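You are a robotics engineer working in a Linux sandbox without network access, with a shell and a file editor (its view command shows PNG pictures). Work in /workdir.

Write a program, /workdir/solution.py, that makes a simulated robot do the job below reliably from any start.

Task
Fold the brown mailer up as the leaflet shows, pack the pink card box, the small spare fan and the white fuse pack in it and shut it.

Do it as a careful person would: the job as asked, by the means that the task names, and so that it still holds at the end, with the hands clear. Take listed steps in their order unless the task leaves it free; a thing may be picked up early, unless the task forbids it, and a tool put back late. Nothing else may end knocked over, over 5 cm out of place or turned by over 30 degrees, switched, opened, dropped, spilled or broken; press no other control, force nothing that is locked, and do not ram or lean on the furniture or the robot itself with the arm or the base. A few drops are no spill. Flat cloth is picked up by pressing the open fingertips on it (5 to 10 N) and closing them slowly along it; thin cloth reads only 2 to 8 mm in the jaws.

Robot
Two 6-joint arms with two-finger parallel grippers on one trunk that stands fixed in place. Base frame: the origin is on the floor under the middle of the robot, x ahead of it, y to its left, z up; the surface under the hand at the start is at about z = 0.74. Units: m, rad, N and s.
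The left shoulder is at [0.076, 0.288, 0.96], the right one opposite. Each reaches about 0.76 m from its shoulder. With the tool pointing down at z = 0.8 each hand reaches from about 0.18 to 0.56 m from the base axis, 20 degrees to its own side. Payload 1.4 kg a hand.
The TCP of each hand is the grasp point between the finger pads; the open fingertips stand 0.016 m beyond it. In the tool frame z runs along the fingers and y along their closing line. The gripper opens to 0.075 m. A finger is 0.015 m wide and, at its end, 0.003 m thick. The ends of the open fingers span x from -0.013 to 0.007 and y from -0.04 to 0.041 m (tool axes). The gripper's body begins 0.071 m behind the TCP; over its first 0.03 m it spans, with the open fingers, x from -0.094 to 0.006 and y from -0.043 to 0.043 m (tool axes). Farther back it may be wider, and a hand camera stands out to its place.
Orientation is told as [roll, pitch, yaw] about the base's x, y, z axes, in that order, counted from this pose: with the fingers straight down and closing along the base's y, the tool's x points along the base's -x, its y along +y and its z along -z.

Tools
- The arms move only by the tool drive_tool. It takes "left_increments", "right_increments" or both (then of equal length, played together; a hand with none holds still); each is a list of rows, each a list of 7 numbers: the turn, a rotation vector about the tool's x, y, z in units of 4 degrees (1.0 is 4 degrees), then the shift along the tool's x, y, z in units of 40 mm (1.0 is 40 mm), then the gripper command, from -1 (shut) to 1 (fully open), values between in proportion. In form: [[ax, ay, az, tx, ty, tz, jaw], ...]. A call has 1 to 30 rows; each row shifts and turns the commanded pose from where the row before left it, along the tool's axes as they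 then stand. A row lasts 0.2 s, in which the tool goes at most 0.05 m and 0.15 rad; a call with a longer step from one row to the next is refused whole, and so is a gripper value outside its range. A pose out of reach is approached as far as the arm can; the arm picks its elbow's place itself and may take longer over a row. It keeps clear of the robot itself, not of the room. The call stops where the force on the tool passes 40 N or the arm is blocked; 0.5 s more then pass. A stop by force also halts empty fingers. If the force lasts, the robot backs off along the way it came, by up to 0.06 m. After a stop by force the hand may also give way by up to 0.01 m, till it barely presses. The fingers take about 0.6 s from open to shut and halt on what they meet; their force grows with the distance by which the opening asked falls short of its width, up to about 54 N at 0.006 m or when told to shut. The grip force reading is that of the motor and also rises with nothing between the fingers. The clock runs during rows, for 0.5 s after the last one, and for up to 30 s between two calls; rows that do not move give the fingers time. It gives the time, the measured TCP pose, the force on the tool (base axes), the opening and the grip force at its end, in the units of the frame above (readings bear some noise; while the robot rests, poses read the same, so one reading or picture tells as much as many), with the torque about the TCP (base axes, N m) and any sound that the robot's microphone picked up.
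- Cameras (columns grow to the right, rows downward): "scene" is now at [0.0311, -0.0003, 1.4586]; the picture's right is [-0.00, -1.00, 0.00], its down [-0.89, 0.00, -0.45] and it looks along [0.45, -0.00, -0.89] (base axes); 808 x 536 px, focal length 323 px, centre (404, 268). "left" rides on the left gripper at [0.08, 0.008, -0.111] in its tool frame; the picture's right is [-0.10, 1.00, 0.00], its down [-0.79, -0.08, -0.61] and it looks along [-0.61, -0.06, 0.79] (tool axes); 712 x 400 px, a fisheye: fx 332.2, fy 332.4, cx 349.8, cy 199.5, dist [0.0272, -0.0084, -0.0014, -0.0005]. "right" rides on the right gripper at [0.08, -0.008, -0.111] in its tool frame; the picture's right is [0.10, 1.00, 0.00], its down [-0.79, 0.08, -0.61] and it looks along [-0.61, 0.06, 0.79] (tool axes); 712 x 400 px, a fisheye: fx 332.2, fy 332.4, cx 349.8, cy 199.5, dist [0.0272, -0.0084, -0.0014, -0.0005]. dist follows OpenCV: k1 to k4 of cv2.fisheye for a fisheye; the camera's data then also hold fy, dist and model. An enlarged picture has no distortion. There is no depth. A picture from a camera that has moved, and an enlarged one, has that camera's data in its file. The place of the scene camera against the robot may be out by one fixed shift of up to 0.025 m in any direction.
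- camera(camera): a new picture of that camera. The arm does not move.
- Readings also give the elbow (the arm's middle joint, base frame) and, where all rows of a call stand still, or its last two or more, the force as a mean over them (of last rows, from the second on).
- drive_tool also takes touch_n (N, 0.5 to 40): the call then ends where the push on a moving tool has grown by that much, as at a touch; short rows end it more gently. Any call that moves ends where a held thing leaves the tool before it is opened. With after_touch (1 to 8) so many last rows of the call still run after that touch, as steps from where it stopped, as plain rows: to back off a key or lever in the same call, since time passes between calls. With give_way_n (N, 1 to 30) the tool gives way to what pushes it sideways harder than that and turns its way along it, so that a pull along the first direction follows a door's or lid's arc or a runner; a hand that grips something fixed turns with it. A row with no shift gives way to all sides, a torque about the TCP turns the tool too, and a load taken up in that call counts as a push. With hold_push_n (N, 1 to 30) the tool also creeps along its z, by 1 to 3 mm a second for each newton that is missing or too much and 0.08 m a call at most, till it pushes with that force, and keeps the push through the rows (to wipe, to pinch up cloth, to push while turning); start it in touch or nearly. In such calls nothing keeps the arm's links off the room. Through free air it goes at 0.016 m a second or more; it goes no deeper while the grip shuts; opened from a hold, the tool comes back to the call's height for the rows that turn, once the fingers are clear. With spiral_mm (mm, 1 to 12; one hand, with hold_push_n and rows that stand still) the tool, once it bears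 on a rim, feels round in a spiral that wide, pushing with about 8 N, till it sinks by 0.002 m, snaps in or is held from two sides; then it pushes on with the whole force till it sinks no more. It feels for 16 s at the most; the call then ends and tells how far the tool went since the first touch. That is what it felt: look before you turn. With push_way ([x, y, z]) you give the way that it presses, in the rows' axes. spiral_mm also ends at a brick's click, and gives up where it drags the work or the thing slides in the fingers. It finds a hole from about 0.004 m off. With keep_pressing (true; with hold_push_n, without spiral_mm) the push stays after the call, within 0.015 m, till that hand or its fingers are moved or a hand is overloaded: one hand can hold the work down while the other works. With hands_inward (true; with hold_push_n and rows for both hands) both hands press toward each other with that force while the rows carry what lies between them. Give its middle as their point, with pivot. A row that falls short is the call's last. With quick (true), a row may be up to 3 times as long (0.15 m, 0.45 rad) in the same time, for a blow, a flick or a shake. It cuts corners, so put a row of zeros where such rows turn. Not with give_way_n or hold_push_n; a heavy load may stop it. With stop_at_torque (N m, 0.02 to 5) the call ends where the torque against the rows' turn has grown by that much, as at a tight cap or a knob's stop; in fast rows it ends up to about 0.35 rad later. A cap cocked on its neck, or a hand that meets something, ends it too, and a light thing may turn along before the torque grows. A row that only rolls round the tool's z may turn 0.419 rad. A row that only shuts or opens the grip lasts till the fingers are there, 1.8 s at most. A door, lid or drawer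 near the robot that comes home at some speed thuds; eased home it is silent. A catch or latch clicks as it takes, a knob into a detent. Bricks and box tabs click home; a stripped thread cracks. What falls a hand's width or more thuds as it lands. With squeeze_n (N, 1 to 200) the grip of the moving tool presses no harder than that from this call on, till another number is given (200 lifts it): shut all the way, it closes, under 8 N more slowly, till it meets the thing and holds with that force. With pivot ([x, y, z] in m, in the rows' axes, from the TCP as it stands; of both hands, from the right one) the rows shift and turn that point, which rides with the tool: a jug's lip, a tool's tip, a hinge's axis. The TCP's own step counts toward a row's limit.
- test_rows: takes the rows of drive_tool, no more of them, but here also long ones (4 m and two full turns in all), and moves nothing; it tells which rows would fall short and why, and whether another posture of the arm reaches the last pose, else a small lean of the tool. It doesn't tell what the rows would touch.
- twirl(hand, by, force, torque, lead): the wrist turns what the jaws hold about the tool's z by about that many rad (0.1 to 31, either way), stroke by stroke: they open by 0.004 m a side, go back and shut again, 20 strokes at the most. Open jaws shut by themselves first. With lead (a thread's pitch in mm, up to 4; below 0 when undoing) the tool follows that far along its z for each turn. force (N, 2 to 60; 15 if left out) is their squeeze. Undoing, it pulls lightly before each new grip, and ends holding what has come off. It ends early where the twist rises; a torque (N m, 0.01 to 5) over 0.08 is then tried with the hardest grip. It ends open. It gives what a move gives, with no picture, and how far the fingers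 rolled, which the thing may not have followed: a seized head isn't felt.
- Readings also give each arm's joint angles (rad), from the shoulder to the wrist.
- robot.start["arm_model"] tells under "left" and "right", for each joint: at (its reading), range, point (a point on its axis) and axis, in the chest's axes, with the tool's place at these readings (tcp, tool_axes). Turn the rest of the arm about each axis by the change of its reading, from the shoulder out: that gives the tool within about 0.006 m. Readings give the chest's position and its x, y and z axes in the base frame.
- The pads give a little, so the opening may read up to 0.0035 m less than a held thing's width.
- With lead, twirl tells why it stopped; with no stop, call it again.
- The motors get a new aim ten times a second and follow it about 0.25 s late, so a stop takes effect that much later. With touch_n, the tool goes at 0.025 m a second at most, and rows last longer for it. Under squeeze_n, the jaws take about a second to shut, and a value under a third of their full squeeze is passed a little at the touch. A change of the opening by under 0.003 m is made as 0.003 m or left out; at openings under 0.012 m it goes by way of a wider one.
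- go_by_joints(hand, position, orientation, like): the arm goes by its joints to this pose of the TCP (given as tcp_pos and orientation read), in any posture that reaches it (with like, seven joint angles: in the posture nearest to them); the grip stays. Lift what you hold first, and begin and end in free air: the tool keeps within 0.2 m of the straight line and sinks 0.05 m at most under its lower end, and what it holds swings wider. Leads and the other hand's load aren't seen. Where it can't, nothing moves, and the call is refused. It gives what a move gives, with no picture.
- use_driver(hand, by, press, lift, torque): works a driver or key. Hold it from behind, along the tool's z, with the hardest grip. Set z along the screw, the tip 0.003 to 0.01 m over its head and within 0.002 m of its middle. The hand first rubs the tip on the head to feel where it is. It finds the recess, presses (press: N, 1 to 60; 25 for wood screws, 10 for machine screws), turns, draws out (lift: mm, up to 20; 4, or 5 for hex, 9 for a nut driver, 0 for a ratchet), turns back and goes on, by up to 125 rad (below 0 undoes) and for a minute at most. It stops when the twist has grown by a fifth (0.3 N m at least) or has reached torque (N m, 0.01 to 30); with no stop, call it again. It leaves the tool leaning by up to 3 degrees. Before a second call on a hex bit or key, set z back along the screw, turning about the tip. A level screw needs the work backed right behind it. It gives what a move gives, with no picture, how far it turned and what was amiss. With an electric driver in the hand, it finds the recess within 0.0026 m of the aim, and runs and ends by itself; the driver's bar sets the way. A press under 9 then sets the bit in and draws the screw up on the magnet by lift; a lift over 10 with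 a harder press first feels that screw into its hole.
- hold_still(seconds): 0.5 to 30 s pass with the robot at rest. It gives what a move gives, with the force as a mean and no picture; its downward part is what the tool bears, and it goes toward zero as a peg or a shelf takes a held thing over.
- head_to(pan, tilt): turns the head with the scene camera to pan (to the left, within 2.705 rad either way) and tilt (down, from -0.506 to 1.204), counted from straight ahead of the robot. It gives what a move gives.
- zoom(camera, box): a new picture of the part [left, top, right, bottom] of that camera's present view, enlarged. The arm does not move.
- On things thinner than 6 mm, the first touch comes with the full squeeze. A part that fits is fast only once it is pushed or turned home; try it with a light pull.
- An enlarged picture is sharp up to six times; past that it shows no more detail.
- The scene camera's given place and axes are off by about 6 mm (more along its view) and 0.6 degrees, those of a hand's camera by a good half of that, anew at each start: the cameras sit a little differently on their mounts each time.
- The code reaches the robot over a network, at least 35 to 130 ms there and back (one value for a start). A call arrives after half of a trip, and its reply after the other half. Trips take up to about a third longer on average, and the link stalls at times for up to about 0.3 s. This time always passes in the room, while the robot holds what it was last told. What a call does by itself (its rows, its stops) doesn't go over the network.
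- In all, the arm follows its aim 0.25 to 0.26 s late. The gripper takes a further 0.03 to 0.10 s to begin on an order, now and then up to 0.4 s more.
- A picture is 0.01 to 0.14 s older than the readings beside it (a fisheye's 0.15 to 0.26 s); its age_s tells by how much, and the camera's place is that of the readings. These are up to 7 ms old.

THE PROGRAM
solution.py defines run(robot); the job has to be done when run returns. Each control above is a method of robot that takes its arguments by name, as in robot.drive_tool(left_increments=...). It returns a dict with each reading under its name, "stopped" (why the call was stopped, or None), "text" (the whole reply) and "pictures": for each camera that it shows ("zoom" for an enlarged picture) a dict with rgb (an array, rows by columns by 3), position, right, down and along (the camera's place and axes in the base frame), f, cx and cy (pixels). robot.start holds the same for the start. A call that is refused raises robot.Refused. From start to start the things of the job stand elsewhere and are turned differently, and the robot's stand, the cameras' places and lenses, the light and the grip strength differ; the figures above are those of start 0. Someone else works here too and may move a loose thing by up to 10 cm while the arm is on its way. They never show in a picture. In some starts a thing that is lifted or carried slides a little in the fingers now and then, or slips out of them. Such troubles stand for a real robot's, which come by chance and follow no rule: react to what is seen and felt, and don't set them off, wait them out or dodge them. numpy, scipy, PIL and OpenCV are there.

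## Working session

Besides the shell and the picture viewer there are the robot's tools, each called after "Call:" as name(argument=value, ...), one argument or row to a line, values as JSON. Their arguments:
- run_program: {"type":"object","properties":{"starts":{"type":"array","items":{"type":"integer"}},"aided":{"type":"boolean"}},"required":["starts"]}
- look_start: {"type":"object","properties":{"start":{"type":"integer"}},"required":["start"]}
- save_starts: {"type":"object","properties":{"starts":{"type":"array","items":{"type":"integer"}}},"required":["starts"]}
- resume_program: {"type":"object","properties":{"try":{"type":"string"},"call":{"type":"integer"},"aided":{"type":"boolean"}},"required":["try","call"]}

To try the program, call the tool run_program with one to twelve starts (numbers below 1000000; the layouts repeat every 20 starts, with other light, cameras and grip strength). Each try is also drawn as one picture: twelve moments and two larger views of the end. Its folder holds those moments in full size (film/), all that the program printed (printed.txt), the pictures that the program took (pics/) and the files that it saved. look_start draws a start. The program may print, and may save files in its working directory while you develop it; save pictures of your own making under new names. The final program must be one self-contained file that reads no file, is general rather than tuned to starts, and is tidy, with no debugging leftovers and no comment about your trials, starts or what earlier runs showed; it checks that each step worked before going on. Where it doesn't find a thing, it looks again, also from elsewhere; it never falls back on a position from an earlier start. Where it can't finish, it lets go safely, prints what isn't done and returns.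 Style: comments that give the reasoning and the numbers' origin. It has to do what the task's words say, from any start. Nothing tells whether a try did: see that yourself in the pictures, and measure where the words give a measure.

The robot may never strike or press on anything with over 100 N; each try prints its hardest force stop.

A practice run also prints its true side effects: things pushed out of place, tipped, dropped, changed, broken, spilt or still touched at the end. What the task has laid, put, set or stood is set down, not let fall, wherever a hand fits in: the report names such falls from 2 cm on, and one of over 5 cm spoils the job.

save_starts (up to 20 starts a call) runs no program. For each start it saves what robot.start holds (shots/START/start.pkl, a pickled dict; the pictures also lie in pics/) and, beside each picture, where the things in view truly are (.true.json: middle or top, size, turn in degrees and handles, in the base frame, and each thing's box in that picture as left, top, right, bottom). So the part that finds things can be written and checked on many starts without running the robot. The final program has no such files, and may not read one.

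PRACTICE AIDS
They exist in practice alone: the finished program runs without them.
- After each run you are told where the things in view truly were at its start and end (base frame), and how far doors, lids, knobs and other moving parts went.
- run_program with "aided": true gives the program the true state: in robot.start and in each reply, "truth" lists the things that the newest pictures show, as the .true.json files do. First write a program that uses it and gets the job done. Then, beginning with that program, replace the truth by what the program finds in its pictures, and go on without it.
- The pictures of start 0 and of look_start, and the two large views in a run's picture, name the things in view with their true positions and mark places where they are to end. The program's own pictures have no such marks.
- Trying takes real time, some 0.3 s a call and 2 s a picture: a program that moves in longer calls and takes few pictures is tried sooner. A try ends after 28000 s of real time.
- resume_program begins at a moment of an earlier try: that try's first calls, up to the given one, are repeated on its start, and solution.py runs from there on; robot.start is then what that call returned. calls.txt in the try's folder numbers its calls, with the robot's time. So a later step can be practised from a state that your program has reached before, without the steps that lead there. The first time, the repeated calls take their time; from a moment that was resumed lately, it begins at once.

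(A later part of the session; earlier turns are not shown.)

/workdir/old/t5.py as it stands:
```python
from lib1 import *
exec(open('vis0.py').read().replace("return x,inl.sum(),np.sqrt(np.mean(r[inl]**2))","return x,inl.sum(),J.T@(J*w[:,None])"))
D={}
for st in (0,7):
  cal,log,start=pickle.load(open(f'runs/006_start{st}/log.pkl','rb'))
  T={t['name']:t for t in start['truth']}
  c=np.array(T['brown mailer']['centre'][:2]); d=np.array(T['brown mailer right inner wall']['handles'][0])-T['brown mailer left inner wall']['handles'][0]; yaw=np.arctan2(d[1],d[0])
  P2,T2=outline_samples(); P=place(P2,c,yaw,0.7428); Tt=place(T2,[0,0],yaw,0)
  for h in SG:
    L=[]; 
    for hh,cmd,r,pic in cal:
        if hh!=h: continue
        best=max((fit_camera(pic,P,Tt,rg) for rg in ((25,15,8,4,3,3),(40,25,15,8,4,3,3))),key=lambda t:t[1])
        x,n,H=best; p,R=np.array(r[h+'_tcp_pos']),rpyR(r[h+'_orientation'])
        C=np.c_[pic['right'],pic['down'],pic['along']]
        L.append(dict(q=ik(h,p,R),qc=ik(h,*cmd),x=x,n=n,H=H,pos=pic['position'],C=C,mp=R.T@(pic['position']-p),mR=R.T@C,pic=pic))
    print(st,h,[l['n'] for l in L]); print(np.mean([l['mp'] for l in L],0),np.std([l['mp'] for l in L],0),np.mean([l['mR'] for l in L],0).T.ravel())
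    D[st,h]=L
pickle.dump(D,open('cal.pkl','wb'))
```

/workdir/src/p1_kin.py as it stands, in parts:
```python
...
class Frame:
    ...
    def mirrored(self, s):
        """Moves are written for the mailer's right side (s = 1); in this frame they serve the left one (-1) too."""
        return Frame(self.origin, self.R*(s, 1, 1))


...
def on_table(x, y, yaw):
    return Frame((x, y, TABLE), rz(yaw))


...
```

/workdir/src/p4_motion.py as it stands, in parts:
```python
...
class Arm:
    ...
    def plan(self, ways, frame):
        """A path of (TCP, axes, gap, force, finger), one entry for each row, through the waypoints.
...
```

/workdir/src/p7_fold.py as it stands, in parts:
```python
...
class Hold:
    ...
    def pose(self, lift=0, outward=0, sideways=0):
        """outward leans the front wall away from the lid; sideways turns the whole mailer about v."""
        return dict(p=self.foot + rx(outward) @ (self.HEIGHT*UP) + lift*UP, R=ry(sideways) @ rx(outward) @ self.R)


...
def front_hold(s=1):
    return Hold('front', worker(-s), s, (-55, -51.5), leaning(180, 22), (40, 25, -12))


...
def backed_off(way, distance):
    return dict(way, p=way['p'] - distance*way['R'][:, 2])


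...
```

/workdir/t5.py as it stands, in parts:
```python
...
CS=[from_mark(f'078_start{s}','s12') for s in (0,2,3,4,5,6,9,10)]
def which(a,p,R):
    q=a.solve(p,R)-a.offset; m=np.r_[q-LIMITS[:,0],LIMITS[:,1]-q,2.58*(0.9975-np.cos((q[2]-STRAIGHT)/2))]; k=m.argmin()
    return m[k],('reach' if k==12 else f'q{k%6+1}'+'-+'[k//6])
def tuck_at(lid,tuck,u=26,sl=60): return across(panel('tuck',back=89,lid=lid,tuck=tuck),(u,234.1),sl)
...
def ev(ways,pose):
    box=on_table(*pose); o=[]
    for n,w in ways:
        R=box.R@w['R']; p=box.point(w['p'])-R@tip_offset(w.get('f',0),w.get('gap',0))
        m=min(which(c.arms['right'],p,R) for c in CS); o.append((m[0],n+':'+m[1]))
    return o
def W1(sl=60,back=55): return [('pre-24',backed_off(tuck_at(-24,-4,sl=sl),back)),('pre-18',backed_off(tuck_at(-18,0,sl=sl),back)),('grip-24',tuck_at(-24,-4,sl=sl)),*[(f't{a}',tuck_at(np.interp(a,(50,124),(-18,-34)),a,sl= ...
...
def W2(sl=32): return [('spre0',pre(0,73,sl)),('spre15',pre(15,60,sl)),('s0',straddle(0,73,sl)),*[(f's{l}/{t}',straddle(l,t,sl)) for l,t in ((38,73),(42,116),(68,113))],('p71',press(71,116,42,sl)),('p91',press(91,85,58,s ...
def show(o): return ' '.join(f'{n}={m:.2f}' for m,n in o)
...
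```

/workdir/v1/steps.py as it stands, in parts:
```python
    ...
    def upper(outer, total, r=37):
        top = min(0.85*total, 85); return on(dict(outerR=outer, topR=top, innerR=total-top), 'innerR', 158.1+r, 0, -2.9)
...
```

```bash
cd /workdir; cat > t_.py <<'E'
from t5 import *
def hold(p):
    box=on_table(*p).mirrored(-1); h=front_hold(-1); h.foot[0]=-46; a=CS[0].arms['right']; q,R=a.plan([dict(h.pose(6),n=1)],box)[-1][:2]
    return min(which(c.arms['right'],q,R) for c in CS)
def first(l,sl): return dict(tuck_at(l,0,sl=sl),R=tuck_at(-10,0,sl=sl)['R'])
for sl in (70,60):
    W=[('pre-25',backed_off(first(-25,sl),48)),('pre-17',backed_off(first(-17,sl),48)),('grip',first(-25,sl))]+W1(sl)[3:]; S=W2()
    R=sorted(((min(min(ev(W,p)),min(ev(S,(p[0]-7,p[1]+8,p[2]))),hold(p)),p) for p in itertools.product((435,450,465,480),(-60,-30,0,30),(-125,-131,-137,-143))),reverse=True)
    for m,p in R[:5]: print(sl,p,round(m[0],2),m[1],hold(p))
    p=R[0][1]; print(show(ev(W+S,p)))
    p=(460,0,-135); print(show(ev(W+S,p)))
E
python3 t_.py
```

```text
70 (435, -30, -131) 0.05 l36:q5+ (np.float64(0.8480876884559182), 'reach')
70 (465, -60, -137) 0.04 pre-25:reach (np.float64(0.8014256028369826), 'reach')
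70 (450, -60, -137) 0.03 l36:q5+ (np.float64(0.8614914665771192), 'reach')
70 (480, -60, -143) 0.03 l36:q5+ (np.float64(0.7187092569566402), 'reach')
70 (450, -60, -143) 0.03 l36:q5+ (np.float64(0.837554239622558), 'reach')
pre-25:reach=0.06 pre-17:reach=0.08 grip:reach=0.13 t30:reach=0.37 t60:reach=0.62 t90:q5+=0.55 t124:q4-=0.09 l0:q5+=0.38 l36:q5+=0.05 l12:q5+=0.22 spre0:reach=0.08 spre15:reach=0.24 s0:reach=0.26 s38/73:reach=0.70 s42/116:reach=0.87 s68/113:q5+=0.82 p71:reach=0.94 p91:reach=0.87
pre-25:q4+=-0.03 pre-17:q4+=-0.03 grip:reach=0.03 t30:reach=0.22 t60:reach=0.41 t90:q5+=0.50 t124:q5+=0.21 l0:q5+=0.34 l36:q5+=0.03 l12:q5+=0.19 spre0:reach=0.07 spre15:reach=0.20 s0:reach=0.23 s38/73:reach=0.55 s42/116:reach=0.65 s68/113:reach=0.70 p71:reach=0.70 p91:reach=0.68
60 (465, 0, -137) 0.12 l36:q5+ (np.float64(0.6173501317697966), 'reach')
60 (435, 30, -131) 0.11 spre0:reach (np.float64(0.6458938399100765), 'reach')
60 (465, 30, -137) 0.1 l36:q5+ (np.float64(0.5154235912914034), 'reach')
60 (450, 0, -137) 0.1 l36:q5+ (np.float64(0.67207138596086), 'reach')
60 (480, -30, -143) 0.09 l36:q5+ (np.float64(0.6296101846617072), 'reach')
pre-25:reach=0.23 pre-17:reach=0.25 grip:reach=0.25 t30:reach=0.43 t60:reach=0.61 t90:q5+=0.58 t124:q4-=0.14 l0:q5+=0.41 l36:q5+=0.12 l12:q5+=0.27 spre0:reach=0.10 spre15:reach=0.21 s0:reach=0.25 s38/73:reach=0.54 s42/116:reach=0.62 s68/113:reach=0.66 p71:reach=0.66 p91:reach=0.66
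pre-25:reach=0.22 pre-17:reach=0.24 grip:reach=0.24 t30:reach=0.44 t60:reach=0.64 t90:q5+=0.61 t124:q4-=0.11 l0:q5+=0.43 l36:q5+=0.14 l12:q5+=0.30 spre0:reach=0.07 spre15:reach=0.20 s0:reach=0.23 s38/73:reach=0.55 s42/116:reach=0.65 s68/113:reach=0.70 p71:reach=0.70 p91:reach=0.68
```

```bash
cd /workdir; for s in 0 2 3 4 5 6 7 9 10; do echo -n "$s: "; grep -e ' squeeze (' -e ' light (' -e ' drag ' -e 'heard' runs/078_start$s/log.txt | python3 -c "
import sys,re
o=''
for l in sys.stdin:
    if 'heard' in l: o+=' '+l.split('heard: ')[1].strip().upper(); continue
    m=re.match(r'\d+ (\w+) ?(\d*) \((.*), (.*)\) (.)',l); g=float(m[3] if m[5]=='l' else m[4]); t=re.search(r'top.=(\d+)',l)
    o+=(' | '+m[5] if m[1]=='squeeze' else '')+f' {m[2] or m[1][0]}:{g:.0f}'+(f'({t[1]})' if t else '')
print(o)"; done; grep -h 'share' runs/078*/log.txt | awk '{print $5}' | sort -n | tr '\n' ' '; echo; grep -h 'in box' runs/078*/log.txt | awk '{print $2,$6,$7,$8,$9,$10,$11,$12}' | sort | cut -c1-40 | paste - - -
```

```text
0:  | r s:36(71) l:30(79) 12:29 16:30 20:30 CLICK 21:30 | l s:30(70) l:24 12:24 16:24 20:24(72) 21:24(74) 22:25(77) CLICK 23:25(81)
2:  | r s:38(68) l:35(70) 12:35 16:35 20:35 21:35 22:35 23:35 | r s:39 l:12 12:12(73) 16:13(80) CLICK 20:13 | l s:32(70) l:21 12:20 16:21 20:21(73) 21:21(79) CLICK 22:21(81)
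3:  | r s:33(72) l:33(79) 12:33 16:33 20:33 21:33 22:33 CLICK 23:33 | l s:33(68) l:8 12:8 CLICK 16:10(84)
4:  | r s:40(69) l:10 12:10 16:11(78) CLICK 20:12(82) | l s:34(74) l:33(80) 12:33 16:33 20:33 CLICK 21:33
5:  | r s:38(68) l:9 12:9(76) CLICK 16:10(80) | l s:42(77) l:35(80) 12:35 16:35 20:35 CLICK 21:35
6:  | r s:32(70) l:23 12:23 16:23 20:23 21:23(72) 22:24(75) 23:23(80) CLICK | l s:40(70) l:20 12:20 16:20 20:20(72) 21:21(77) CLICK 22:20(80)
7:  | r s:38(68) l:13(70) 12:14 16:35(75) 20:35 21:35 22:35 23:35 | r s:34 l:31 12:31 16:31 20:30 21:30 22:30 23:31 | r s:38(80) l:11 CLICK 12:11 | l s:30(69) l:13 12:13(71) 16:13(76) CLICK 20:35(81)
9:  | r s:36(69) l:14 12:14 16:14 CLICK 20:14(80) | l s:34(68) l:14 12:14 CLICK 16:12(80)
10:  | r s:34(69) l:24(72) 12:24 16:24 20:23 21:23(75) 22:24(78) CLICK 23:24(81) | l s:37(70) l:24 12:24 16:24 20:24(72) 21:24(78) CLICK 22:24(81)
-0.01 -0.01 -0.0 -0.0 -0.0 -0.0 -0.0 -0.0 -0.0 0.0 0.0 0.0 0.0 0.0 0.0 0.0 0.0 0.0 0.0 0.0 0.0 0.0 0.0 0.0 0.0 0.0 0.0 0.0 0.01 0.67 0.71 0.72 0.74 0.74 0.75 0.75 0.76 0.76 0.77 0.78 0.81 0.81 0.81 0.82 0.82 0.82 0.82 0.82 0.85 0.85 0.86 0.87 0.88 0.88 0.88 0.89 
black [-304.9 -72.8 8. ] tilt 0 	black [-44.7 0.6 11. ] tilt 0 	black [-45.6 0.9 11. ] tilt 0 
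black [-45.6 12.7 11. ] tilt 0 	black [-45.7 3.2 11. ] tilt 0 	black [-48.2 -5.8 11. ] tilt 0 
black [-48.8 14.9 11. ] tilt 0 	black [-50.1 -0.1 11. ] tilt 0 	black [-51.4 4. 11. ] tilt 0 
black [-52.4 -1.1 11. ] tilt 0 	black [214.8 94.8 8. ] tilt 0 	pink [ 3.3 -2. 11. ] tilt 0
pink [ 7.6 5.2 11. ] tilt 0	pink [ 9.2 19. 11. ] tilt 0	pink [ 9.4 9.7 11. ] tilt 0
pink [10.7 -3.5 11. ] tilt 0 	pink [11. 6.4 11. ] tilt 0 	pink [11.9 3.5 11. ] tilt 0 
pink [12.2 7.1 11. ] tilt 0 	pink [13.4 3.9 11. ] tilt 0 	pink [385.1 -31.1 8. ] tilt 0 
white [47.3 -2.5 11. ] tilt 0 	white [49.5 4. 11. ] tilt 0 	white [50.3 15.3 11. ] tilt 0 
white [50.6 -6.4 11. ] tilt 0 	white [51.4 0.8 11. ] tilt 0 	white [55. 0.8 11. ] tilt 0 
white [55.1 12.2 11. ] tilt 0 	white [58.7 0.4 11. ] tilt 0 	white [59.9 0.9 11. ] tilt 0 
```

```bash
cd /workdir; ls; wc -l src/*; cat mk.sh; cat src/exp.py; cat src/dev.py
```

```text
cal.pkl
cal2.py
cal3.pkl
cal3.py
cal4.py
cal5.py
calfix.py
chk.py
chk0.py
d1.py
d2.py
d_.py
dev.py
e_.py
ed.py
ex0.py
exp.py
exp_close.py
exp_normal.py
geo.py
kin.py
last.sh
lay.pkl
lg.sh
lib1.py
mk.sh
model.py
mont.py
motion.py
o1.txt
o2.txt
off.py
old
opt.py
pack.py
pics
plan0.py
runs
s1.py
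s2.py
s3.py
s4.py
s5.py
see.py
shots
sim.py
solution.py
src
start0
steps.py
t1.py
t2.py
t3.py
t4.py
t5.py
t_.py
v1
vdev.py
vis0.py
    65 src/dev.py
     4 src/exp.py
   190 src/p1_kin.py
   168 src/p2_model.py
   242 src/p3_see.py
   279 src/p4_motion.py
   203 src/p5_cell.py
   180 src/p6_slide.py
   515 src/p7_fold.py
   172 src/p8_pack.py
    60 src/p9_job.py
  2078 total
# sh mk.sh [run_start mark]  -> dev build of solution.py; with a mark embeds that checkpoint and prints the call to resume from
cat src/p[1-9]*.py src/dev.py src/exp.py > solution.py
if [ -n "$2" ]; then d=$(ls -d runs/$1*); python3 - $d $2 <<'P'
import sys,zlib,base64
d,m=sys.argv[1:]; t=[float(l.split()[2]) for l in open(d+'/log.txt') if l.startswith('MARK '+m+' ')][0]
open('solution.py','a').write("CK=%r\n"%base64.b64encode(zlib.compress(open(f'{d}/ck_{m}.pkl','rb').read())).decode())
print(d,min(((abs(float(l.split()[1])-t),l.strip()) for l in open(d+'/calls.txt') if 'hold_still' in l))[1])
P
fi
def run(robot):
    job = Job(Spy(robot))
    try: job.do()
    except Exception: say(traceback.format_exc())
import pickle, sys, time, base64, zlib, traceback
np.set_printoptions(precision=1, suppress=True, linewidth=200)
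def say(*a):
    with open('log.txt', 'a') as f: print(*a, file=f)
TN = {'front wall': 'front', 'back wall': 'back', 'lid': 'lid', 'tuck flap': 'tuck'}
for _n, _w in (('R', 'right'), ('L', 'left')): TN.update({_w+' front ear': 'front_ear'+_n, _w+' back ear': 'back_ear'+_n, _w+' outer wall': 'outer'+_n, _w+' wall top': 'top'+_n, _w+' inner wall': 'inner'+_n, _w+' lid wing': 'wing'+_n})
TRUE = {}; THINGS = {}; SHOWN = {}; NOW = dict(t=0, pic=0, grip=0)
class Spy:
    def __init__(s, robot): s.r = robot; s.start = dict(robot.start); s.start['pictures'] = {**{h: dict(position=(0, 0, 0), right=(1, 0, 0), down=(0, 1, 0), along=(0, 0, 1)) for h in SIDE}, **(robot.start.get('pictures') or {})}; s.Refused = robot.Refused; s.got(robot.start)
    def got(s, r):
        NOW['t'] = r.get('time', NOW['t'])
        if 'left_gripper_force' in r: NOW['grip'] = (r['left_gripper_force'], r['right_gripper_force'])
        for t in r.get('truth', []):
            n = t['name'].replace('brown mailer ', ''); THINGS[n] = t
            if n in TN: TRUE[TN[n]] = t['now']
            if n == 'brown mailer': TRUE.update(x=1000*t['centre'][0], y=1000*t['centre'][1], z=1000*t['centre'][2]-741.4, yaw=t['yaw'], tilt=t['tilt'])
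        odd = [l for l in r.get('text', '').split('\n') if any(k in l for k in ('heard', 'stopped in', 'out of reach'))]
        if odd: say('   NOTE', *[l[:160] for l in odd])
        return r
    def __getattr__(s, n):
        def call(**k):
            r = s.got(getattr(s.r, n)(**k))
            if r.get('pictures'): NOW['pic'] += 1; pickle.dump((NOW['pic'], NOW['t'], n, k, dict(TRUE), {a: b for a, b in THINGS.items() if a not in TN}), open('truth.pkl', 'ab'))
            return r
        return call
def short(k): return k.replace('front_ear', 'fe').replace('back_ear', 'be')
def _rep(s, tag, *hs, f=0, frame=None):
    fr = frame or (s.box if s.mailer else WORLD); o = f"{NOW['t']:.0f} {tag} "
    for h in hs: a = s.arms[h]; o += f"{h[0]}{np.round(fr.local(a.tip(f))).astype(int).tolist()} g{a.opening:.1f} F{np.round(a.force@fr.R).astype(int).tolist()} ".replace(', ', ',')
    ch = {k: round(v) for k, v in TRUE.items() if abs(SHOWN.get(k, 0)-v) >= 1.5}; SHOWN.update(ch)
    say(o+' '.join(f'{short(k)}={v}' for k, v in ch.items()))
def _seen(s, wrong, state, sure, found):
    say(f"   seen #{NOW['pic']} wrong{wrong:.0f} n{found.sum()} "+' '.join(f"{short(k)}={state[k]:.0f}({wrap(state[k]-TRUE.get(k, state[k])):+.1f}~{v:.1f})" for k, v in sure.items()))
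def _check(s, paths):
    n = max(map(len, paths.values())); g = []
    for k in sorted(set(list(range(0, n, 3))+[n-1])):
        S = {h: s.arms[h].spheres(paths[h][k] if h in paths else None) for h in SIDE}
        g.append((clearance(S['left'], (), S['right']), min(clearance(a, [STAND]) for a in S.values()), min(clearance(a, s.table.solids()[2:]) for a in S.values())))
    g = np.min(g, 0)
    if g.min() < 10: say('   TIGHT hands,stand,leaflet', np.round(g))
def _calibrated(s, sights, fit, usual):
    r = fit.fun[39:].reshape(-1, 6); x = fit.x*usual
    say('CAL cost', round(fit.cost), len(r), 'worst rms', np.sort(np.sqrt((r**2).mean(1)))[-4:], 'blank err', [round(float(wrap(s.mailer[k]-TRUE.get(k, 0))), 1) for k in ('x', 'y', 'yaw')])
def _plain(o):
    if isinstance(o, Frame): return ('Frame', o.origin, o.R)
    return o
def _mark(s, name):
    s.wait(0.5); say('MARK', name, NOW['t'])
    d = {k: v for k, v in s.__dict__.items() if k not in ('robot', 'arms', 'items', 'scene', 'carried', 'hold', 'table', 'troubles')}; d['hold'] = s.hold and s.hold.__dict__
    pickle.dump((d, {h: {k: _plain(v) for k, v in a.__dict__.items()} for h, a in s.arms.items()}, [(i.pose, 0) for i in s.items], TRUE, (s.table.edge, s.table.ends, s.table.leaflet[0].corners)), open(f'ck_{name}.pkl', 'wb'))
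def _resume(s):
    d, A, poses, T, tab = pickle.loads(zlib.decompress(base64.b64decode(CK))); s.__dict__.update(d); TRUE.update(T)
    for h, a in s.arms.items(): a.__dict__.update({k: Frame(*v[1:]) if isinstance(v, tuple) and isinstance(v[0], str) else v for k, v in A[h].items()})
    for i, p in zip(s.items, poses): i.pose = None if p[1] else p[0]
    if s.hold: h = Hold.__new__(Hold); h.__dict__.update(s.hold); s.hold = h
    s.table = Table.__new__(Table); s.table.edge, s.table.ends = tab[:2]; s.table.leaflet = prism(tab[2][:, :2], TABLE, 1100)
    s.overview()
Body.rep, Body.seen, Body.check, Body.calibrated, Body.mark, Body.resume = _rep, _seen, _check, _calibrated, _mark, _resume
CK = None
def _found(s, item, pose=0):
    T = THINGS.get(item.name); p = item.pose if isinstance(pose, int) else pose
    if not T: return say('   item', item.colour, p)
    c = 1000*np.array(T['centre'])
    say('   item', item.colour, p, *(('in box', s.box.local(c)) if p is None else ('err', p[:2]-c[:2], round(wrap(p[2]-T['yaw'], 90), 1), 'z', round(c[2]-748, 1))), 'tilt', T['tilt'])
Body.found = _found; STOP = False; LAST = 99
```

```bash
cd /workdir; cat src/p1_kin.py src/p2_model.py
```

```text
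"""Folds the brown mailer, packs the card box, the fan and the fuse pack in it and shuts it.

Lengths are in mm, forces in N and angles in degrees; only joint angles and rotation vectors are
in rad. The mailer's frame lies on the table under the middle of its base: u runs to the right as
seen from the front wall, v toward the lid.

Two facts shape nearly every step. The arms are soft and their readings are off by about 10 mm, so
they are first calibrated against the flat blank, and forces are set by commanding the deflection
that goes with them. And a crease springs back: held at an angle A it comes to rest near
0.65 (A - 11), so whatever has to stand upright by itself is first folded to 145 or more.
"""
import functools
import itertools
import re

import cv2
import numpy as np
from scipy.optimize import least_squares, nnls
from scipy.spatial.transform import Rotation

SIDE = {'left': 1, 'right': -1}
TABLE = 740.0


class Trouble(Exception):
    """A step did not go as it should. Whoever catches this lets go, looks and tries again."""


# ---------------------------------------------------------------------------------------- geometry

rad = np.radians


def vec(*a):
    return np.array(a, float)


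def sind(a):
    return np.sin(rad(a))


def cosd(a):
    return np.cos(rad(a))


def wrap(a, period=360):
    return (a + period/2) % period - period/2


def turn(v):
    return cv2.Rodrigues(np.asarray(v, float))[0]


def rotvec(R):
    return Rotation.from_matrix(R).as_rotvec()


def rx(a):
    return turn((rad(a), 0, 0))


def ry(a):
    return turn((0, rad(a), 0))


def rz(a):
    return turn((0, 0, rad(a)))


def axes(z, x=None, y=None):
    """A tool's orientation from the way its fingers point and, roughly, one more of its axes."""
    z = vec(*z)/np.linalg.norm(z)
    x = np.cross(y, z) if x is None else vec(*x)
    x -= z*(x @ z)
    x /= np.linalg.norm(x)
    return np.c_[x, np.cross(z, x), z]


def leaning(bearing, lean, roll=0):
    """A tool whose hand leans from the vertical toward that bearing; at roll 0 its camera is on that side."""
    return rz(bearing) @ ry(lean) @ np.diag([1., -1, -1]) @ rz(roll)


class Frame:
    def __init__(self, origin, R):
        self.origin, self.R = vec(*origin), R

    def point(self, p):
        return self.origin + np.asarray(p, float) @ self.R.T

    def local(self, p):
        return (p - self.origin) @ self.R

    def nudged(self, by):
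        return Frame(self.origin + by[:3], turn(by[3:]) @ self.R)

    def nudge_to(self, other):
        return np.r_[other.origin - self.origin, rotvec(other.R @ self.R.T)]

    def times(self, other):
        return Frame(self.point(other.origin), self.R @ other.R)

    def inverted(self):
        return Frame(-self.origin @ self.R, self.R.T)

    def mirrored(self, s):
        """Moves are written for the mailer's right side (s = 1); in this frame they serve the left one (-1) too."""
        return Frame(self.origin, self.R*(s, 1, 1))


def bearing_of(v):
    return np.degrees(np.arctan2(v[1], v[0]))


def on_table(x, y, yaw):
    return Frame((x, y, TABLE), rz(yaw))


def flat_pose(frame):
    return vec(*frame.origin[:2], bearing_of(frame.R[:, 0]))


WORLD = Frame((0, 0, 0), np.eye(3))
UP = vec(0, 0, 1)


# -------------------------------------------------------------------------------------- kinematics
# The robot's arm model in closed form: a turn about the vertical, three pitches, a yaw and a roll.

DOWN = np.diag([-1., 1, -1])
FLANGE = np.array([[0, 0, 1.], [0, 1, 0], [-1, 0, 0]])
WRIST = vec(44, 0, 166.3)  # from the wrist's centre to the TCP, in tool axes
STRAIGHT = np.arctan2(60, 245)  # the elbow's angle when the arm is stretched out
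# The joints' ranges; the elbow is kept 0.14 short of straight.
LIMITS = np.array([(-2.5831, 3.0194), (-1.5359, 2.0595), (0.38, 3.0543),
                   (-1.5359, 1.5359), (0.0349, 3.1067), (-2.0595, 2.0595)])


def shoulder(hand):
    return vec(60, 300*SIDE[hand], 960)


def chain(hand, q):
    """The TCP's place and axes, and for each joint a point on its axis and that axis."""
    s, a = SIDE[hand], np.degrees(q)
    base = rz(-s*a[0])
    upper, fore, link = (base @ ry(pitch) for pitch in np.cumsum(a[1:4]) - (0, 90, 90))
    knuckle = link @ rz(s*(a[4] - 90))
    R = knuckle @ rx(-s*a[5]) @ FLANGE
    P = np.cumsum([shoulder(hand), 20*base[:, 0], 264*upper[:, 2], fore @ (245, 0, 60), 74*link[:, 0], (0, 0, 0)], 0)
    return P[5] + R @ WRIST, R, P, np.array([-s*UP, *[base[:, 1]]*3, s*link[:, 2], -s*knuckle[:, 0]])


def forward(hand, q):
    return chain(hand, q)[:2]


def inverse(hand, p, R):
    """The joint angles for a TCP pose; beyond reach, those that stretch the arm toward it."""
    s, w = SIDE[hand], p - R @ WRIST - shoulder(hand)
    bearing = np.arctan2(w[1], w[0])
    M = turn(-bearing*UP) @ R @ FLANGE.T
    pitch = (np.arctan2(-M[2, 0], M[0, 0]) + np.pi/2) % (2*np.pi) - np.pi/2
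    yaw = np.arcsin(np.clip(M[1, 0], -1, 1))
    roll = (turn((0, pitch, 0)) @ turn(yaw*UP)).T @ M[:, 1]
    r, z = np.hypot(w[0], w[1]) - 20 - 74*np.cos(pitch), w[2] + 74*np.sin(pitch)
    upper, fore = 264, np.hypot(245, 60)
    bend = np.arccos(np.clip((r*r + z*z - upper**2 - fore**2)/(2*upper*fore), -1, 0.99))
    q2 = np.arctan2(r, z) - np.arctan2(fore*np.sin(bend), upper + fore*np.cos(bend))
    q3 = bend + STRAIGHT
    return vec(-s*bearing, q2, q3, pitch - q2 - q3 + np.pi/2, np.pi/2 + s*yaw, -s*np.arctan2(roll[2], roll[1]))


def margin(q):
    """How far (rad) the joints are from their limits. Of the reach that is left, 200 mm count as 1 rad."""
    return min((q - LIMITS[:, 0]).min(), (LIMITS[:, 1] - q).min(), 2.58*(0.9975 - np.cos((q[2] - STRAIGHT)/2)))


def within_limits(q):
    return np.clip(q, LIMITS[:, 0] + 0.01, LIMITS[:, 1] - 0.01)


def weight_load(hand, q):
    """The torque of the arm's weight on each joint, as a share of its usual size. The masses (kg) are estimates."""
    _, R, P, A = chain(hand, q)
    centres = np.vstack([(P[1:4] + P[2:5])/2, P[4] + R @ (0, 0, 10), P[4] + R @ (8, 0, 85)])
    moments = np.cross(centres[None] - P[:, None], -9.81e-3*UP)*vec(1.4, 1.0, 0.45, 0.4, 0.75)[:, None]
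    return np.triu(np.einsum('jkd,jd->jk', moments, A), -1).sum(1)/(1, 6, 5, 1.5, 0.5, 0.1)


# ------------------------------------------------------------------------------------------ shapes

class Plate:
    """A convex polygon with a thickness: a panel of the mailer, a thing to pack, a piece of furniture."""

    def __init__(self, polygon, thickness, spacing=4.0):
        xy = cv2.convexHull(np.array(polygon, 'f4'))[:, 0].astype(float)
        n, h, d = len(xy), thickness/2, np.roll(xy, -1, 0) - xy
        self.corners = np.vstack([np.c_[xy, np.full(n, w)] for w in (-h, h)])
        outward = np.c_[d[:, 1], -d[:, 0], np.zeros(n)]/np.linalg.norm(d, axis=1)[:, None]
        self.normals, self.offsets = np.vstack([outward, UP, -UP]), np.r_[(outward[:, :2]*xy).sum(1), h, h]
        edges = [(k + i, k + (i + 1) % n) for k in (0, n) for i in range(n)] + [(i, n + i) for i in range(n)]
        points, ways = [], []
        for a, b in self.corners[edges]:
            length = np.linalg.norm(b - a)
            count = int((length - 1)/spacing)
            points += [a + (b - a)*(k + 0.5)/count for k in range(count)]
            ways += [(b - a)/length]*count
        self.points, self.ways = np.array(points), np.array(ways)

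    def distance(self, frame, points):
        """From each point to the plate; a little too small off its corners."""
        return (frame.local(points) @ self.normals.T - self.offsets).max(1)

    def hit(self, frame, eye, points):
        """Whether the ray from the eye through each point meets the plate."""
        eye = frame.local(eye)
        slope = (frame.local(points) - eye) @ self.normals.T
        t = (self.offsets - self.normals @ eye)/np.where(abs(slope) < 1e-9, 1e-9, slope)
        return np.where(slope < 0, t, 0).max(1) < np.where(slope >= 0, t, np.inf).min(1)


def rectangle(length, width):
    return np.array([(-1, -1), (1, -1), (1, 1), (-1, 1)])*(length/2, width/2)


def prism(polygon, bottom, top):
    return Plate(polygon, top - bottom, 300), Frame((top + bottom)/2*UP, np.eye(3))


def block(x, y, z):
    return prism(list(itertools.product(x, y)), *z)


STAND = block((-200, 162), (-750, 750), (0, 890))  # the cabinet that carries the arms
CARD = 2.8


def mailer_panels():
    """Each panel's parent, a point on its crease, the crease's axis and its shape, as measured on the flat blank."""
    def both(half):
        return half + [(-u, v) for u, v in half]

    panels = {}

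    def add(name, parent, point, outline):
        axis = np.cross((*np.sign(point), 0), UP)
        panels[name] = (parent, vec(*point, 0), axis, Plate(outline, CARD))

    add('base', None, (0, 0), both([(88.2, -51.5), (88.2, 51.5)]))
    add('front', 'base', (0, -51.5), both([(86, -51.5), (86, -115)]))
    add('back', 'base', (0, 51.5), both([(86, 51.5), (86, 114.4)]))
    add('lid', 'back', (0, 114.4), both([(78, 114.4), (78, 214.1)]))
    add('tuck', 'lid', (0, 214.1), both([(73, 214.1)] + [(53 + 20*cosd(a), 250.5 + 20*sind(a))
                                                         for a in np.linspace(0, 90, 5)]))
    ear = [(85, 54.8), (129.7, 55.2), (133.2, 59), (133.2, 97), (109.5, 111.3), (85, 113)]
    wing = [(77, 117.5), (89, 119.3), (99.5, 124), (116, 139), (131.7, 160.5), (131.7, 190), (77, 208)]
    for end, s in (('R', 1), ('L', -1)):
        for name, parent, outline in (
                ('front_ear', 'front', [(u, -v) for u, v in ear]), ('back_ear', 'back', ear), ('wing', 'lid', wing),
                ('outer', 'base', [(88.2, -53.3), (151.3, -53.3), (151.3, 53.3), (88.2, 53.3)]),
                ('top', 'outer' + end, [(151.3, -51), (158.1, -51), (158.1, 51), (151.3, 51)]),
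                ('inner', 'top' + end, [(158.1, -49), (220.3, -46.3), (220.3, 46.3), (158.1, 49)])):
            add(name + end, parent, (s*outline[0][0], 0), [(s*u, v) for u, v in outline])
    return panels


PANELS = mailer_panels()


def panel_frames(angles):
    """For each panel, what takes a point of the flat blank (u, v, w off its mid-plane) to its folded place."""
    frames = {'base': Frame(CARD/2*UP, np.eye(3))}
    for name, (parent, point, axis, _) in list(PANELS.items())[1:]:
        R = turn(axis*rad(angles.get(name, 0)))
        frames[name] = frames[parent].times(Frame(point - R @ point, R))
    return frames


def panel(name, **angles):
    return panel_frames(angles)[name]


def mailer_solids(state):
    """state holds x, y, yaw and the angle of every crease that is not flat."""
    box = on_table(state['x'], state['y'], state['yaw'])
    return [(PANELS[name][3], box.times(frame)) for name, frame in panel_frames(state).items()]


class Item:
    """A thing to pack. The jaws span it along its x or y ('spans', as bearings of the camera's side).

    Its place in the tray is at 'u', with the hand's camera toward 'bearing' and one of the 'leans';
    with these the fingers and the camera clear the walls, the lid and the things already packed.
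    """
    HEIGHT = 16

    def __init__(self, name, colour, size, spans, u, bearing, leans):
        self.name, self.colour, self.size, self.spans = name, colour, size, spans
        self.u, self.bearing, self.leans = u, bearing, leans
        self.plate = Plate(rectangle(*size), self.HEIGHT, 2.0)
        self.radius = np.hypot(*size)/2
        self.pose = None  # x, y and yaw, while it is known to lie on the table

    def width(self, span):
        return self.size[int(abs(wrap(span, 180)) < 45)]

    def solid(self, pose=None):
        x, y, yaw = self.pose if pose is None else pose
        return self.plate, Frame((x, y, TABLE + self.HEIGHT/2), rz(yaw))

    def place(self, span, u=None, v=2):
        """Its own frame within the mailer's, as it is put in when the jaws span it that way."""
        return Frame((self.u if u is None else u, v, CARD), rz(self.bearing - span))


def things_to_pack():
    return [Item('pink card box', 'pink', (70, 45), (0, 180), 9, -90, (27,)),
            Item('small spare fan', 'black', (50, 50), (0, 90, 180, 270), -45, 180, (-15, 0, 10)),
            Item('white fuse pack', 'white', (55, 32), (90, 270), 54, 0, (-15, 0, 10))]


def finger_points():
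    """One finger in tool axes: a straight edge on the camera's side, a slanted one opposite."""
    profile = np.array([(-64, -94, 20), (-58, -94, 20), (-48, -73, 20), (-30, -54, 14),
                        (-11, -34, 8), (3, -19, 5.5), (16, -6, 3)]).T
    points = []
    for z in (16, 8, -1, -12, -25, -40, -52, -64):
        slanted, thick = (np.interp(z, profile[0], row) for row in profile[1:])
        points += [(x, y, z, 0) for x in np.linspace(slanted, 6.5, int(2 + (6.5 - slanted)/16)) for y in (0, thick)]
    return np.array(points)


FINGER = finger_points()


def arm_spheres(hand, q, gap):
    """Spheres (x, y, z, radius) round the fingers, palm, motor, camera, wrist and forearm."""
    p, R, P, A = chain(hand, q)
    s, finger = SIDE[hand], FINGER + (0, max(gap, 0)/2, 0, 0)
    tool = np.vstack([finger, finger*(1, -1, 1, 1),
                      [(x, y, -76, 14) for x in range(-80, 0, 18) for y in (-30, -10, 10, 30)],
                      [(-44, 0, z, 31) for z in (-105, -130, -155)],
                      [(x, s*(x + 20)/13, -118, r) for x, r in ((5, 8), (20, 8), (35, 8), (50, 8), (62, 8), (84, 20))]])
    tool[:, :3] = tool[:, :3] @ R.T + p
    forearm = turn(A[1]*rad(13.8)) @ (P[3] - P[2])/252
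    return np.vstack([tool, (*(P[4] + 55*s*A[4]), 42), (*P[4], 36), (*(0.6*P[3] + 0.4*P[4] + 40*s*A[4]), 36),
                      (*P[3], 45), [(*(P[3] - forearm*d), 42) for d in range(30, 241, 35)]])


def clearance(spheres, solids=(), other=None):
    gaps = [(plate.distance(frame, spheres[:, :3]) - spheres[:, 3]).min() for plate, frame in solids]
    if other is not None:
        apart = np.linalg.norm(spheres[:, None, :3] - other[:, :3], axis=2)
        gaps.append((apart - spheres[:, 3:] - other[:, 3]).min())
    return min(gaps)
```

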